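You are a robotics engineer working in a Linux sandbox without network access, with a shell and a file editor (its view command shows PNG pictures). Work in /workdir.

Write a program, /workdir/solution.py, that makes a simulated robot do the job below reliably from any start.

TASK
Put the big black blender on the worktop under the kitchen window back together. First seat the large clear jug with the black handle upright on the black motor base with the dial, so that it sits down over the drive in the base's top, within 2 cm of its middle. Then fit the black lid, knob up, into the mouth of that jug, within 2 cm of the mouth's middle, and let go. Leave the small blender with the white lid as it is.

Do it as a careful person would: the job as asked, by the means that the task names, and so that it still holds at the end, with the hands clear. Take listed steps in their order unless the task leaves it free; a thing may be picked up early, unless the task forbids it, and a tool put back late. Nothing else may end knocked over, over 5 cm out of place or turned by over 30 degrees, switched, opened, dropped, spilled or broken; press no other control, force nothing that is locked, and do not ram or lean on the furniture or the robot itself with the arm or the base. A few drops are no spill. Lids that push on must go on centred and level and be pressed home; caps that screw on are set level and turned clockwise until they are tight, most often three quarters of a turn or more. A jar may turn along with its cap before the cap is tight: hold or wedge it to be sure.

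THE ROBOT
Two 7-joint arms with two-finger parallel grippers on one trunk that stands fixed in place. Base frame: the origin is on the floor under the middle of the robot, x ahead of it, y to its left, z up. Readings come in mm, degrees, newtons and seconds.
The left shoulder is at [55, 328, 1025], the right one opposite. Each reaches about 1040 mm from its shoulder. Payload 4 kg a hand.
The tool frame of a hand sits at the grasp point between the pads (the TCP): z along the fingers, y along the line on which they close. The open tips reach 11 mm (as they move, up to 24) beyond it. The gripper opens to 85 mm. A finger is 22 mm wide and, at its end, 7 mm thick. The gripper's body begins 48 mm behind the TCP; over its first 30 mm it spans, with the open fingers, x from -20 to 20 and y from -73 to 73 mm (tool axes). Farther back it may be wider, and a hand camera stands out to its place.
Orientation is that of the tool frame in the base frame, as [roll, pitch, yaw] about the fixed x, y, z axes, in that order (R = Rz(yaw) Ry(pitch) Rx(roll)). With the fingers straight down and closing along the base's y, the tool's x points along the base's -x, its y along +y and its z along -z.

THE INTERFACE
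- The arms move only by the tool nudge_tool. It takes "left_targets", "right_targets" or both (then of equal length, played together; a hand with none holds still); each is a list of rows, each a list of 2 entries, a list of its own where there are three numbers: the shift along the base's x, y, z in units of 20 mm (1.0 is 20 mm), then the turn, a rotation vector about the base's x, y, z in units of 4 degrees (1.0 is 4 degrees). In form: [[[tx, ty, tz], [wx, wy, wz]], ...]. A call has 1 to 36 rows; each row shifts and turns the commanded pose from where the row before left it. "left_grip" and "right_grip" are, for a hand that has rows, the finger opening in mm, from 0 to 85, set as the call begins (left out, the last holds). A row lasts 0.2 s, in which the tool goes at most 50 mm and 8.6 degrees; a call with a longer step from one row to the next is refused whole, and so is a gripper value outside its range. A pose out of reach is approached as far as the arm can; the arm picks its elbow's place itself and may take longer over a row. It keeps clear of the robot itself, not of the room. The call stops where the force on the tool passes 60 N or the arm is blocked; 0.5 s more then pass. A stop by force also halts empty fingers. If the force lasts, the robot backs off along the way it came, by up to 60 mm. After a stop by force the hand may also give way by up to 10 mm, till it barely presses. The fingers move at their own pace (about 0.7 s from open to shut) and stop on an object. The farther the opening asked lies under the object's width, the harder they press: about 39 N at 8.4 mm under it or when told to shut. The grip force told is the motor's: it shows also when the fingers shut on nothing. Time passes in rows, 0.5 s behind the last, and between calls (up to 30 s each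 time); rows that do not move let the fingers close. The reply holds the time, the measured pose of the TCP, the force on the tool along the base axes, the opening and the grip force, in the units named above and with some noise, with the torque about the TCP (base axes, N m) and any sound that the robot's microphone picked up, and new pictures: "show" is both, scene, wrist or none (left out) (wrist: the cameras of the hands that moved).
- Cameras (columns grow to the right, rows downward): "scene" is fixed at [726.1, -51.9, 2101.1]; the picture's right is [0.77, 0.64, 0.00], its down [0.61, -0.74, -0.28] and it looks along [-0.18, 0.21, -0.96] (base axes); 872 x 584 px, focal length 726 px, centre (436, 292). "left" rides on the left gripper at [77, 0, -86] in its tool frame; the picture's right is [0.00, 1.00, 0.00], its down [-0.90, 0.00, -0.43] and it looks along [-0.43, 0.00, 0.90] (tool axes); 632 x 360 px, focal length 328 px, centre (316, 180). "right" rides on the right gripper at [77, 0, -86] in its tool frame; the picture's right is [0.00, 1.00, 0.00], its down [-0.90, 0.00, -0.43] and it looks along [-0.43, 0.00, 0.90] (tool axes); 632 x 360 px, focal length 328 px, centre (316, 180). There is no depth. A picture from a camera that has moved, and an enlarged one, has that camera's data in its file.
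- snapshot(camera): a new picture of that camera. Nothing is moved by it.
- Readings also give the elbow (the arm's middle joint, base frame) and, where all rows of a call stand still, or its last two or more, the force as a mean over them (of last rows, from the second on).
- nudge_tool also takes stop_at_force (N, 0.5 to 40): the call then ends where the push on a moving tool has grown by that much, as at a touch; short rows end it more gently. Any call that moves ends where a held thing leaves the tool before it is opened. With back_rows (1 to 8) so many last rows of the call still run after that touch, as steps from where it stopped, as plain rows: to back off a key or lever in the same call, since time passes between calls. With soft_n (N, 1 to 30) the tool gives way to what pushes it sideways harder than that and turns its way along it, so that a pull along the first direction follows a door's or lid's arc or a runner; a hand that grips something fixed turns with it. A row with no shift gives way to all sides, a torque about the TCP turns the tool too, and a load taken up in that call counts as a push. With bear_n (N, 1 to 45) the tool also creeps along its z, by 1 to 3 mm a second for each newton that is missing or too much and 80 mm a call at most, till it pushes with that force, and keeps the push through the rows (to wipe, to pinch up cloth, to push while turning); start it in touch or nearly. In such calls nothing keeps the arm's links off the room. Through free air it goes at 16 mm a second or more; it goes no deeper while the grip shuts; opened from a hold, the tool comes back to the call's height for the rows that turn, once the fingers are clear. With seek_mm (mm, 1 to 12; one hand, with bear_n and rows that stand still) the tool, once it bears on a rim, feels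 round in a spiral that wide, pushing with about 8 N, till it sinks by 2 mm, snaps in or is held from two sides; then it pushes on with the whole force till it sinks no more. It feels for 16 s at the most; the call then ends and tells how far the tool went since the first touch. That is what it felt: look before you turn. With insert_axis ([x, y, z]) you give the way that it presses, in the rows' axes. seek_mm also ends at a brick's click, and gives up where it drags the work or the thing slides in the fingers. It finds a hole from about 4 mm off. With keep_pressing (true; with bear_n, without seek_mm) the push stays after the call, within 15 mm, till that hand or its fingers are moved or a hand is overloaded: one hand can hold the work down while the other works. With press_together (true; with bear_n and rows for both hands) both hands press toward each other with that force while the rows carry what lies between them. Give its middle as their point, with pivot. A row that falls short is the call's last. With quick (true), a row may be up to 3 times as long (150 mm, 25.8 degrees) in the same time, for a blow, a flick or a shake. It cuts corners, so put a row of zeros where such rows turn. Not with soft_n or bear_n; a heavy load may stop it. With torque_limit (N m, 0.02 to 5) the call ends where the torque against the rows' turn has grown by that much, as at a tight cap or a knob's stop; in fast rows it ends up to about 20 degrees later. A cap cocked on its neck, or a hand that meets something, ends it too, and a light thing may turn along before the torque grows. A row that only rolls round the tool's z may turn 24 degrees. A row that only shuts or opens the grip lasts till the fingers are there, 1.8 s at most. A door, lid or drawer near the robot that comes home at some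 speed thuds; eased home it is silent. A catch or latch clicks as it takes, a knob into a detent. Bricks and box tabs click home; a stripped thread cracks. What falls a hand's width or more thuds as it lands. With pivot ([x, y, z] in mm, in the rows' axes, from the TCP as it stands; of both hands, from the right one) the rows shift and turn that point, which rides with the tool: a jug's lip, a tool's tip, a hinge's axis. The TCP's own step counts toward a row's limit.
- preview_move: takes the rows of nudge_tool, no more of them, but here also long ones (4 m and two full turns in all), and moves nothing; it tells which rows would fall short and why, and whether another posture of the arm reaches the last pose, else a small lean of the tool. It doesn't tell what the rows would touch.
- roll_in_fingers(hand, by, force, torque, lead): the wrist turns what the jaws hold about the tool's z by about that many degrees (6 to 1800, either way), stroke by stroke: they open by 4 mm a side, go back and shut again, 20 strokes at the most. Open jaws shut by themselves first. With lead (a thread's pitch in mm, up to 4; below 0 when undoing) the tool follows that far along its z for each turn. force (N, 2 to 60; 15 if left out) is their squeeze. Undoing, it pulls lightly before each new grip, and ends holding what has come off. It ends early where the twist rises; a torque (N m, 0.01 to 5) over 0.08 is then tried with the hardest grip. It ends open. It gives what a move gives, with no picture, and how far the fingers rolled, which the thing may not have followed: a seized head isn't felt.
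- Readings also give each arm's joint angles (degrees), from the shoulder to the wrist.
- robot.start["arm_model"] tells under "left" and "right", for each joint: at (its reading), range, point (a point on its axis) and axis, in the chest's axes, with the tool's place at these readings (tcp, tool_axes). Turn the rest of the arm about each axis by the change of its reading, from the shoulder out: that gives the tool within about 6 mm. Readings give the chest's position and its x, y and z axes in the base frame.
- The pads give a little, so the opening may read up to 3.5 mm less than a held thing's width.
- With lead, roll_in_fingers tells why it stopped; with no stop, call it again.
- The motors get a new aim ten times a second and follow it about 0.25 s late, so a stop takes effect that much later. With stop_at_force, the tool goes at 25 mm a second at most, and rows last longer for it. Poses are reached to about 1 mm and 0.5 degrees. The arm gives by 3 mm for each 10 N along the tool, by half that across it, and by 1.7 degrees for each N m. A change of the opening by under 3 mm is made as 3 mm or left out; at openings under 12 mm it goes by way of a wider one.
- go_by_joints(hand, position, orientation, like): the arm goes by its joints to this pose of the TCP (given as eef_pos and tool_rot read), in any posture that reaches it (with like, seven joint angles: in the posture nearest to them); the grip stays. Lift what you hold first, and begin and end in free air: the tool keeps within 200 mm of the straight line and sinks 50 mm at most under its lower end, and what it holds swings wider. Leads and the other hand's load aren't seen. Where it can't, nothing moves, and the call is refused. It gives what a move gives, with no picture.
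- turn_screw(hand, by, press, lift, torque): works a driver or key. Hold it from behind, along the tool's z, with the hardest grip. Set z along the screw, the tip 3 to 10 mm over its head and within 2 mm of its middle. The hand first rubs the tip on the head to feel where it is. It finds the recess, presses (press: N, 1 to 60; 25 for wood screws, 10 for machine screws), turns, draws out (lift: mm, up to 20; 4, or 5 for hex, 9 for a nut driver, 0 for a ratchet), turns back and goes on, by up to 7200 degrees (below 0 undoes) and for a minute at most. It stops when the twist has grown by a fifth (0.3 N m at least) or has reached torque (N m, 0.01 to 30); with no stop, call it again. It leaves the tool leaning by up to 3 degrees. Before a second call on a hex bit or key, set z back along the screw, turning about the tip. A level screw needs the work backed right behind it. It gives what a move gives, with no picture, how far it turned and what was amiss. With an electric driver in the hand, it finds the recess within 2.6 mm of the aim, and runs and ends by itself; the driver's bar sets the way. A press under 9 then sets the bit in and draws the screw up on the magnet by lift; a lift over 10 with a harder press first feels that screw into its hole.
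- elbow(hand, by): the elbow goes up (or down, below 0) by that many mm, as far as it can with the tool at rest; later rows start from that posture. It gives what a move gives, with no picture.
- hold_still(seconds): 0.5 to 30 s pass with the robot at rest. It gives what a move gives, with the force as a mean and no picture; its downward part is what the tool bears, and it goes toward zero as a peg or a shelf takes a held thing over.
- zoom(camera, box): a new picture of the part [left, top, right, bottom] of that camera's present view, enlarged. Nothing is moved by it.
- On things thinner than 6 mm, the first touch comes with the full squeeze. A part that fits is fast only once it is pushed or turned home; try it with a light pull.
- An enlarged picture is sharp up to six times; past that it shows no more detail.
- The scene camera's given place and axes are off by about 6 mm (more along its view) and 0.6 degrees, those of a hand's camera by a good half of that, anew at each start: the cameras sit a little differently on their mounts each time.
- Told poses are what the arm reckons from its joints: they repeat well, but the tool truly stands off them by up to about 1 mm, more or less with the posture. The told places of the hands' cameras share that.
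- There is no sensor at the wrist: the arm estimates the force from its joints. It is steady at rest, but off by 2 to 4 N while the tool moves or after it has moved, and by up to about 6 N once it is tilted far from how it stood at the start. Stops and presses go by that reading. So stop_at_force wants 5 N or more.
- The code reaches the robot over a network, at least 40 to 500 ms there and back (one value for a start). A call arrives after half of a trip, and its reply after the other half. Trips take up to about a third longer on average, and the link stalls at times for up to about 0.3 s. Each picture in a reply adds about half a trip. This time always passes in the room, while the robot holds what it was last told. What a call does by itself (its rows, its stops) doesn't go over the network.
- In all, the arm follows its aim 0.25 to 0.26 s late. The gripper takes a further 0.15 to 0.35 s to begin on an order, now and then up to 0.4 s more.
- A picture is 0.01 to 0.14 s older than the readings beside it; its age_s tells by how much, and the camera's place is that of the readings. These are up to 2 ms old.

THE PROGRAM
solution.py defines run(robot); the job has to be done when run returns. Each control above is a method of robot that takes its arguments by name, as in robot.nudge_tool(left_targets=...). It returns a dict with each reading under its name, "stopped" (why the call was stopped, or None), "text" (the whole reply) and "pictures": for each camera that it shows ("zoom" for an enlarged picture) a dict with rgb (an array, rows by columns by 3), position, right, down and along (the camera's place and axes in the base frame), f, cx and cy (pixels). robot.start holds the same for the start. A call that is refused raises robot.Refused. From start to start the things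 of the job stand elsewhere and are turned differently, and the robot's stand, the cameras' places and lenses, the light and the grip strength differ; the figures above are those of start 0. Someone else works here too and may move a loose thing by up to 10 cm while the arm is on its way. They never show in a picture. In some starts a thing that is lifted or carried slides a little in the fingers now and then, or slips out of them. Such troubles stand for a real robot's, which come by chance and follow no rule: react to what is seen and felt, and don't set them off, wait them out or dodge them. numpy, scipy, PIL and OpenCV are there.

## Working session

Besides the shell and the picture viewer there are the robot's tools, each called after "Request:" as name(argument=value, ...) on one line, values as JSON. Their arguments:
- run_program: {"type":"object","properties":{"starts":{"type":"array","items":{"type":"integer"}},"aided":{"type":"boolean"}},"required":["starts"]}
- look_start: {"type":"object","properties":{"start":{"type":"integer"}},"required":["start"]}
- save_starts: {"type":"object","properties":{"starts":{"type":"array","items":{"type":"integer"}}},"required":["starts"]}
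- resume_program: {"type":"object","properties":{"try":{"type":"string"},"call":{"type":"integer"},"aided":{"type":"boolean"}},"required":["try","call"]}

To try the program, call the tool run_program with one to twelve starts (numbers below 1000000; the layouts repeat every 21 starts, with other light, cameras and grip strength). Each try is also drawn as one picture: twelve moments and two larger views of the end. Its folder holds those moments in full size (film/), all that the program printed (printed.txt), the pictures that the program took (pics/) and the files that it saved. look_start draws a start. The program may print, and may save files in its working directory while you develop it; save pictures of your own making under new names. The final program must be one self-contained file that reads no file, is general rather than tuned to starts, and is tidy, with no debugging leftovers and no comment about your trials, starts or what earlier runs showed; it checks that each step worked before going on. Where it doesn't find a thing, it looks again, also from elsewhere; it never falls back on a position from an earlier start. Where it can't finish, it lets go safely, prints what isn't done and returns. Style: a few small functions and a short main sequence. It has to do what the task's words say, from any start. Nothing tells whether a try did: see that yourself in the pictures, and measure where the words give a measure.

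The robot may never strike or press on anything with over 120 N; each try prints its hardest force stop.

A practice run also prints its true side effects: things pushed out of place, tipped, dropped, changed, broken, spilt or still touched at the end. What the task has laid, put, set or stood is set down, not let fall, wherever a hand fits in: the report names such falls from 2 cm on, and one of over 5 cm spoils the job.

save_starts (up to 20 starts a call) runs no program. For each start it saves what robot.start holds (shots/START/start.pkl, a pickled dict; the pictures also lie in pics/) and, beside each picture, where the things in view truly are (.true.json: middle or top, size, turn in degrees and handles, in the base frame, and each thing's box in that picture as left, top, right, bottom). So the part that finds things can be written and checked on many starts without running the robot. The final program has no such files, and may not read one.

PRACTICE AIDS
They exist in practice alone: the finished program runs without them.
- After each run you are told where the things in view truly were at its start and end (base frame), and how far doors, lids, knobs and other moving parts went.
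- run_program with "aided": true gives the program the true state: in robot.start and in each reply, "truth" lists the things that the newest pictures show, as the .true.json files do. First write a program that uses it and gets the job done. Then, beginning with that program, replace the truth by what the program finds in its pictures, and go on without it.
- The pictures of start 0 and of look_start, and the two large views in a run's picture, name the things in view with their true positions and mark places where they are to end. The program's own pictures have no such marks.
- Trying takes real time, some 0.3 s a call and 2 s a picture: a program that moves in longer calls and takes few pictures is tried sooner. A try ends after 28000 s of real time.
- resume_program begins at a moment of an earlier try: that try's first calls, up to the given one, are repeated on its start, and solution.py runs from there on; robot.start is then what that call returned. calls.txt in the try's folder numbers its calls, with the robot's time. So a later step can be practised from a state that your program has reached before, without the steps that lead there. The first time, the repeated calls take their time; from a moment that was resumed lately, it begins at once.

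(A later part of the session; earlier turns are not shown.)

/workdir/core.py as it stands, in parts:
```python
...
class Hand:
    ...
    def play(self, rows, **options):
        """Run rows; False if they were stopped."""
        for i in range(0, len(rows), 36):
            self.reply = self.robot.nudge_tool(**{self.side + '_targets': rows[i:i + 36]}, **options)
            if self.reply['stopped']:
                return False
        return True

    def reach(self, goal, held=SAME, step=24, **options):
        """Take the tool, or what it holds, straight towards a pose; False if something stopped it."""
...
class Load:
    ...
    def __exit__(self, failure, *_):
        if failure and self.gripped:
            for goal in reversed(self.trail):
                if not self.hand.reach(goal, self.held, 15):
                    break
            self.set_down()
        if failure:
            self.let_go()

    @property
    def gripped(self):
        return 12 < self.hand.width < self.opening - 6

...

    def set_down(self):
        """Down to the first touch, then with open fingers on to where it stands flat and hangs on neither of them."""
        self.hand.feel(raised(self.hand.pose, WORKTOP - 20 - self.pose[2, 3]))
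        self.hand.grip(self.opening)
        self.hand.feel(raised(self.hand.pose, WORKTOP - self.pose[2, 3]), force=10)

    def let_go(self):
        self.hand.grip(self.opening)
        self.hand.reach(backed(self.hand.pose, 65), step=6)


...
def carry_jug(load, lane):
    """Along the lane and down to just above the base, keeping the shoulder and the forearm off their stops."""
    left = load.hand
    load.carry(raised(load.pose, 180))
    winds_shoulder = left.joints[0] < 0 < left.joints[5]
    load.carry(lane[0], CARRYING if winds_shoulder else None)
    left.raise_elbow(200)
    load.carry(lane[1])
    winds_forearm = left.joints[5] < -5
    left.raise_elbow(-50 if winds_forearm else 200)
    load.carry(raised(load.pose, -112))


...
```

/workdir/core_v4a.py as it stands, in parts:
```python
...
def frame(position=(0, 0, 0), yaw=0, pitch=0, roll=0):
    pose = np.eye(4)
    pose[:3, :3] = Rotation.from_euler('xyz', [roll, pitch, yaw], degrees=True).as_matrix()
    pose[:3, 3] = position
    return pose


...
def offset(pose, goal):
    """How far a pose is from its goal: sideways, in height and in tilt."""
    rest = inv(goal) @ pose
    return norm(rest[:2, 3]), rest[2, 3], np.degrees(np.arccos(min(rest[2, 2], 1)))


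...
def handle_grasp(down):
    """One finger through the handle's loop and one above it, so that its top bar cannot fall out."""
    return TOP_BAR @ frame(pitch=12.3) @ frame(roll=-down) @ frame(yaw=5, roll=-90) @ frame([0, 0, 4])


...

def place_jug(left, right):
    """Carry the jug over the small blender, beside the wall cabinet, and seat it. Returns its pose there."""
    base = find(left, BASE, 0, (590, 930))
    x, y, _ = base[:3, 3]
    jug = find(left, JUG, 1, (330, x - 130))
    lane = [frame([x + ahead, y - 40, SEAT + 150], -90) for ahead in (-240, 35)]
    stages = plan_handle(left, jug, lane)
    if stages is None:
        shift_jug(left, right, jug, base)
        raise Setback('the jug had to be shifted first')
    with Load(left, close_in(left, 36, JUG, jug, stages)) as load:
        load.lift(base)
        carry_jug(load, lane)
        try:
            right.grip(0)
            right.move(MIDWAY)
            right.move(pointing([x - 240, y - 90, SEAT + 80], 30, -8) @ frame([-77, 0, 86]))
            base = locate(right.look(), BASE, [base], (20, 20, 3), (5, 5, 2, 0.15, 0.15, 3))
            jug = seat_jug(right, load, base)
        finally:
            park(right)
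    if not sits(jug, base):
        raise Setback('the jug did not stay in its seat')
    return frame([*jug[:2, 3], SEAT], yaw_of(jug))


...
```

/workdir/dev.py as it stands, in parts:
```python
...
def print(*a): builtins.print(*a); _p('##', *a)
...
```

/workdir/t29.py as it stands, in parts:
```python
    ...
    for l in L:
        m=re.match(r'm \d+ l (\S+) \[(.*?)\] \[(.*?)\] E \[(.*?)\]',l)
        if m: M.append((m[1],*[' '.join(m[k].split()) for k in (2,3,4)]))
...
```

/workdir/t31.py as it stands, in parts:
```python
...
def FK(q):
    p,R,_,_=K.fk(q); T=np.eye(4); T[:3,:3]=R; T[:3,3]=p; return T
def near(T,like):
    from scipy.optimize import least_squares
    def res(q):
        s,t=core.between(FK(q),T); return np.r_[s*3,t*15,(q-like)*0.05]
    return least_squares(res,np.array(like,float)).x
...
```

```bash
cd /workdir && for s in 20 13 15; do echo == $s; grep 'carry_jug\|watch_jug' runs/045_start$s/out.txt | tr -s ' ' | cut -c1-135 | head -8; done
python3 - <<'EOF'
s=open('/workdir/core.py').read()
a='''        if failure and self.gripped:
            for goal in reversed(self.trail):
                if not self.hand.reach(goal, self.held, 15):
                    break
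            self.set_down()
        if failure:
            self.let_go()
'''
b='''        if failure:
            self.hand.play(Hand.STILL * 4)  # fingers that have lost their load need a moment to shut
            if self.gripped:
                self.take_back()
            self.let_go()
'''
assert a in s
s=s.replace(a,b)
a='''    def set_down(self):'''
b='''    def take_back(self):
        for goal in reversed(self.trail):
            if not self.hand.reach(goal, self.held, 15):
                break
        self.set_down()

    def set_down(self):'''
s=s.replace(a,b)
open('/workdir/core.py','w').write(s)
EOF
```

```text
== 20
m 102 l carry_jug [ 521 54 1337] [ -74 -14 -123 100 91 57 -10] E [ 15 230 1431] F [ 1 -1 -6] w19 
m 108 l carry_jug [ 497 301 1442] [ 10 -24 -6 108 74 21 26] E [-111 364 1408] F [ 0 -2 -6] w19 
m 109 l carry_jug [ 497 301 1443] [ 10 -24 -6 108 74 21 26] E [-111 364 1408] F [ 1 -2 -7] w19 
m 113 l carry_jug [ 771 300 1443] [ 3 13 -7 77 93 15 11] E [ 154 331 1435] F [ 1 0 -5] w19 
m 114 l carry_jug [ 771 300 1442] [ 3 13 -7 77 93 15 11] E [ 154 331 1435] F [ 1 0 -5] w19 
m 116 l carry_jug [ 771 299 1331] [ -8 17 -22 94 140 28 -35] E [ 176 353 1429] F [ 1 -2 -5] w20 
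see 16 watch_jug jug sup 0.86 true [ 770 372 1115] y-96 t3 err [-0.9 -1.3 -0.7] y0.4 t3.3
see 17 watch_jug jug sup 0.92 true [ 753 390 1099] y-90 t0 err [ 2.5 -0.6 -1.7] y-3.5 t1.0
== 13
m 68 l carry_jug [ 550 62 1337] [ -70 -16 -111 103 95 45 -15] E [ 5 220 1428] F [-2 -2 -6] w20 
m 73 l carry_jug [ 546 294 1442] [ 1 -18 -12 105 82 17 17] E [ -68 337 1426] F [-3 -4 -4] w20 
m 74 l carry_jug [ 546 294 1442] [ 1 -18 -12 105 82 17 17] E [ -68 337 1426] F [-3 -4 -4] w20 
m 77 l carry_jug [ 821 294 1442] [ 0 21 -13 67 87 17 20] E [ 207 336 1419] F [-1 -2 -5] w20 
m 78 l carry_jug [ 821 294 1442] [ 0 21 -13 67 88 17 20] E [ 207 336 1419] F [-1 -2 -5] w20 
m 79 l carry_jug [ 821 295 1330] [ -9 24 -25 84 135 28 -26] E [ 225 362 1410] F [-2 -1 -5] w20 
see 12 watch_jug jug sup 0.93 true [ 817 371 1113] y-90 t3 err [ 1.4 0.2 -1.8] y-6.6 t3.8
see 13 watch_jug jug sup 0.93 true [ 801 389 1099] y-83 t1 err [ 2.9 0.5 -2.3] y-2.4 t0.7
== 15
m 72 l carry_jug [ 557 -120 1338] [74 29 9 72 91 70 0] E [ 123 135 1392] F [ 0 1 -6] w20 
m 77 l carry_jug [ 595 302 1441] [ 53 -14 29 102 98 30 12] E [ 5 415 1433] F [ 0 1 -6] w20 
m 78 l carry_jug [ 595 301 1441] [ 53 -14 29 102 98 30 12] E [ 5 414 1433] F [ 0 1 -6] w20 
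m 81 l carry_jug [ 871 302 1440] [ 9 27 5 56 58 11 43] E [ 252 306 1399] F [ 1 2 -7] w19 
m 82 l carry_jug [ 870 302 1441] [ 9 27 4 56 58 12 43] E [ 251 307 1399] F [ 0 0 -6] w19 
m 84 l carry_jug [ 870 300 1328] [ 41 39 67 77 40 -18 28] E [ 270 157 1346] F [ 0 2 -7] w19 
see 12 watch_jug jug sup 0.97 true [ 867 377 1114] y-92 t3 err [ 1.3 -1. 1.2] y-3.6 t2.7
see 13 watch_jug jug sup 0.82 true [ 852 389 1099] y-86 t0 err [2. 1.8 1.1] y0.1 t0.4
```

```bash
cd /workdir && grep -H 'STOP.*held thing left' runs/*/out.txt | tr -s ' ' | sed 's/runs.//; s/.out.txt//; s/\] \[.* w/] w/; s/STOP.*//' ; echo; ls -d runs/*/ | while read d; do grep -qs 'look_at_mouth' $d/out.txt && echo $d; done | wc -l; grep -l 'held thing left\|hold nothing' runs/*/printed.txt | wc -l
```

```text
015_start11:
015_start11:
015_start11:
016_start0:
016_start0:
016_start0:
016_start0:
016_start11:
016_start11:
016_start11:
016_start11:
020_start7:m 199 l carry [ 476 441 1130] w0 
020_start7:m 228 l take_lid [476 439 989] w0 
022_start10:m 203 l lift [508 447 987] w0 
023_start18:m 178 l fetch_lid [ 501 283 1067] w0 
023_start5:m 199 l lift [566 331 985] w0 
024_start7:m 234 l lift [464 441 987] w0 
024_start7:m 279 l fetch_lid [ 460 437 1088] w0 
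029_start20:m 234 l fetch_lid [ 503 479 1072] w23 
029_start7:m 234 l fetch_lid [ 450 377 1178] w0 
033_start10:m 207 l fetch_lid [ 507 446 1112] w0 
045_start11:m 261 l fetch_lid [ 472 501 1072] w20 
045_start30:m 197 l lift [526 464 984] w0 
045_start9:m 197 l lift [544 464 983] w0 

40
15
```

```bash
cd /workdir && cat > t32.py <<'EOF'
import re,glob,numpy as np
from t31 import *
rows=[]
for d in sorted(glob.glob('runs/0[2-4]*')):
    try: L=open(d+'/out.txt').read().split('\n')
    except: continue
    M=[]
    for l in L:
        m=re.match(r'm \d+ l (\S+) \[(.*?)\] \[(.*?)\] E \[(.*?)\]',l)
        if m: M.append((m[1],*[np.array(m[k].split(),float) for k in (2,3,4)]))
    for k in range(1,len(M)-1):
        if M[k-1][0]=='lift' and M[k][0] in('place_jug','carry_jug') and 1320<M[k][1][2]<1350:
            q0=M[k][2]; p1=M[k+1][1]
            T0=FK(q0); down=np.degrees(np.arcsin(-T0[2,2])); down=4*round(down/4)
            held=inv(handle_grasp(down)); G=frame(yaw=-90)@handle_grasp(down); G[:3,3]=p1
            sw=q0[0]<0<q0[5]
            q1=near(G,[15,-25,0,105,70,25,35])
            P=np.array([FK(q0+(q1-q0)*k)@held for k in np.linspace(0,1,21)])
            dd=P[:,:3,3]-np.linspace(P[0,:3,3],P[-1,:3,3],21)
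            if sw: print(d[5:].replace('_start',':'),M[k][1][:2],down,q0,'dx %.0f dz %.0f..%.0f tilt %.0f'%(dd[:,0].max(),dd[:,2].min(),dd[:,2].max(),max(offset(T,np.eye(4))[2] for T in P)))
            else: rows.append(q0)
print(np.array(rows))
EOF
python3 t32.py | tr -s ' '
```

```text
022:10 [504. 154.] 12 [-38. -29. -48. 109. 6. 13. 75.] dx 0 dz 0..11 tilt 1
022:12 [557. 105.] 0 [ -63. -8. -103. 108. 104. 45. -18.] dx 0 dz -2..10 tilt 4
022:3 [527. 107.] 8 [-50. -32. -60. 108. -18. 6. 93.] dx 0 dz 0..23 tilt 2
022:8 [453. -66.] 0 [ -50. -10. -110. 107. 105. 43. -19.] dx 22 dz -4..17 tilt 8
023:13 [536. 145.] 8 [-51. -31. -58. 110. -13. 4. 90.] dx 0 dz 0..17 tilt 2
023:20 [522. 94.] 0 [ -65. -11. -113. 105. 93. 57. -11.] dx 0 dz -3..14 tilt 7
024:1 [564. 186.] 4 [-61. -31. -63. 111. 126. 3. -51.] dx 1 dz 0..93 tilt 12
024:7 [457. 70.] 0 [-37. -9. -98. 109. 92. 65. -11.] dx 1 dz -7..4 tilt 8
025:2 [439. 211.] 20 [ -2. -24. -34. 105. 46. 47. 41.] dx 1 dz 0..10 tilt 1
029:12 [512. 103.] 0 [-45. -9. -93. 110. 98. 54. -14.] dx 0 dz -2..5 tilt 4
029:20 [478. 36.] 0 [ -61. -12. -119. 103. 91. 61. -10.] dx 4 dz -2..17 tilt 7
029:7 [457. 72.] 4 [-34. -15. -87. 106. 81. 56. -3.] dx 0 dz 0..18 tilt 5
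033:0 [515. 13.] 0 [ -74. -16. -125. 99. 91. 55. -11.] dx 1 dz 0..43 tilt 5
033:10 [516. 87.] 0 [ -53. -10. -101. 108. 97. 53. -14.] dx 0 dz -4..9 tilt 6
033:2 [439. 211.] 12 [-22. -35. -38. 113. 31. 26. 51.] dx 0 dz 0..13 tilt 1
035:104 [475. 135.] 12 [-18. -26. -39. 112. 31. 14. 55.] dx 0 dz 0..12 tilt 1
035:106 [566. 189.] 0 [-53. -21. -68. 115. 123. 21. -43.] dx 0 dz 0..25 tilt 2
045:13 [550. 62.] 0 [ -70. -16. -111. 103. 95. 45. -15.] dx 0 dz 0..38 tilt 4
045:20 [521. 54.] 0 [ -74. -14. -123. 100. 91. 57. -10.] dx 0 dz 0..28 tilt 7
[[ 78. 34. 15. 64. 86. 69. 4.]
 [-69. -34. -54. 107. 114. -18. -37.]
 [ 73. 32. 10. 67. 90. 67. 2.]
 [ 81. 13. 10. 97. 94. 77. -8.]
 [ 67. 21. 0. 86. 97. 71. -5.]
 [ 66. 32. 2. 67. 94. 67. 1.]
 [ 73. 29. 8. 72. 92. 71. 0.]
 [ 74. 33. 9. 65. 89. 70. 3.]
 [ 88. 26. 17. 77. 86. 76. -1.]
 [ 78. 35. 16. 64. 86. 69. 4.]
 [ 67. 26. 1. 78. 96. 71. -2.]
 [ 73. 33. 9. 65. 90. 69. 3.]
 [ 78. 35. 15. 64. 86. 69. 3.]
 [-50. -50. -47. 110. 144. -22. -77.]
 [ 87. 28. 19. 75. 86. 73. -1.]
 [ 76. 46. 17. 42. 78. 68. 15.]
 [ 87. 30. 20. 72. 83. 80. 1.]
 [ 80. 28. 13. 76. 89. 74. -2.]
 [ 80. 27. 13. 76. 90. 73. -2.]
 [ 81. 27. 14. 76. 89. 71. -1.]
 [ 80. 26. 13. 78. 91. 70. -3.]
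 [ 79. 28. 13. 75. 89. 74. -1.]
 [ 89. 19. 18. 90. 91. 75. -7.]
 [ 67. 22. 0. 84. 97. 73. -5.]
 [ 67. 22. 0. 84. 97. 73. -5.]
 [ 80. 11. 9. 99. 94. 76. -8.]
 [ 74. 29. 9. 72. 91. 70. 0.]
 [ 81. 13. 9. 96. 94. 77. -8.]
 [ 81. 13. 10. 97. 94. 76. -8.]]
```

```bash
cd /workdir && python3 - <<'EOF'
s=open('core.py').read()
s=s.replace('winds_shoulder','would_wind_shoulder').replace('winds_forearm','would_wind_forearm')
open('core.py','w').write(s)
EOF
cp core.py core_v4b.py; cp core.py solution.py; diff core_v3a.py core.py; python3 -m pyflakes solution.py 2>/dev/null; awk 'length>120' solution.py
```

```text
253a254,257
>     @property
>     def joints(self):
>         return self.reply[self.side + '_joint angles']
> 
294a299
>         return not self.reply['stopped']
296c301
<     def raise_elbow(self):
---
>     def raise_elbow(self, by):
298c303
<             self.reply = self.robot.elbow(hand=self.side, by=200)
---
>             self.reply = self.robot.elbow(hand=self.side, by=by)
339,343d343
<         if failure and self.gripped:
<             for goal in reversed(self.trail):
<                 if not self.hand.reach(goal, self.held, 15):
<                     break
<             self.set_down()
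344a345,347
>             self.hand.play(Hand.STILL * 4)  # fingers that have lost their load need a moment to shut
>             if self.gripped:
>                 self.take_back()
361c364,365
<         self.hand.reach(raised(self.hand.pose, 20), step=7)
---
>         if not self.hand.reach(raised(self.hand.pose, 20), step=7):
>             raise Setback('the lift was stopped')
364c368,369
<     def carry(self, goal):
---
>     def carry(self, goal, posture=None):
>         """Straight to a pose, or by the joints where the arm has to arrive in a certain posture."""
367c372,375
<         self.hand.move(goal, self.held)
---
>         if posture is None:
>             self.hand.move(goal, self.held)
>         elif not self.hand.swing(goal @ inv(self.held), posture):
>             raise Setback('the arm was stopped')
369a378,383
>     def take_back(self):
>         for goal in reversed(self.trail):
>             if not self.hand.reach(goal, self.held, 15):
>                 break
>         self.set_down()
> 
382c396
< ELBOW_UP = [0, -30, 0, 105, 0, 50, 0]
---
> ELBOW_UP, CARRYING = [0, -30, 0, 105, 0, 50, 0], [15, -25, 0, 105, 70, 25, 35]
484a499,511
> def carry_jug(load, lane):
>     """Along the lane and down to just above the base, keeping the shoulder and the forearm off their stops."""
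>     left = load.hand
>     load.carry(raised(load.pose, 180))
>     would_wind_shoulder = left.joints[0] < 0 < left.joints[5]
>     load.carry(lane[0], CARRYING if would_wind_shoulder else None)
>     left.raise_elbow(200)
>     load.carry(lane[1])
>     would_wind_forearm = left.joints[5] < -5
>     left.raise_elbow(-50 if would_wind_forearm else 200)
>     load.carry(raised(load.pose, -112))
> 
> 
533,537c560
<         load.carry(raised(load.pose, 180))
<         for goal in lane:
<             load.carry(goal)
<             left.raise_elbow()
<         load.carry(raised(load.pose, -112))
---
>         carry_jug(load, lane)
```

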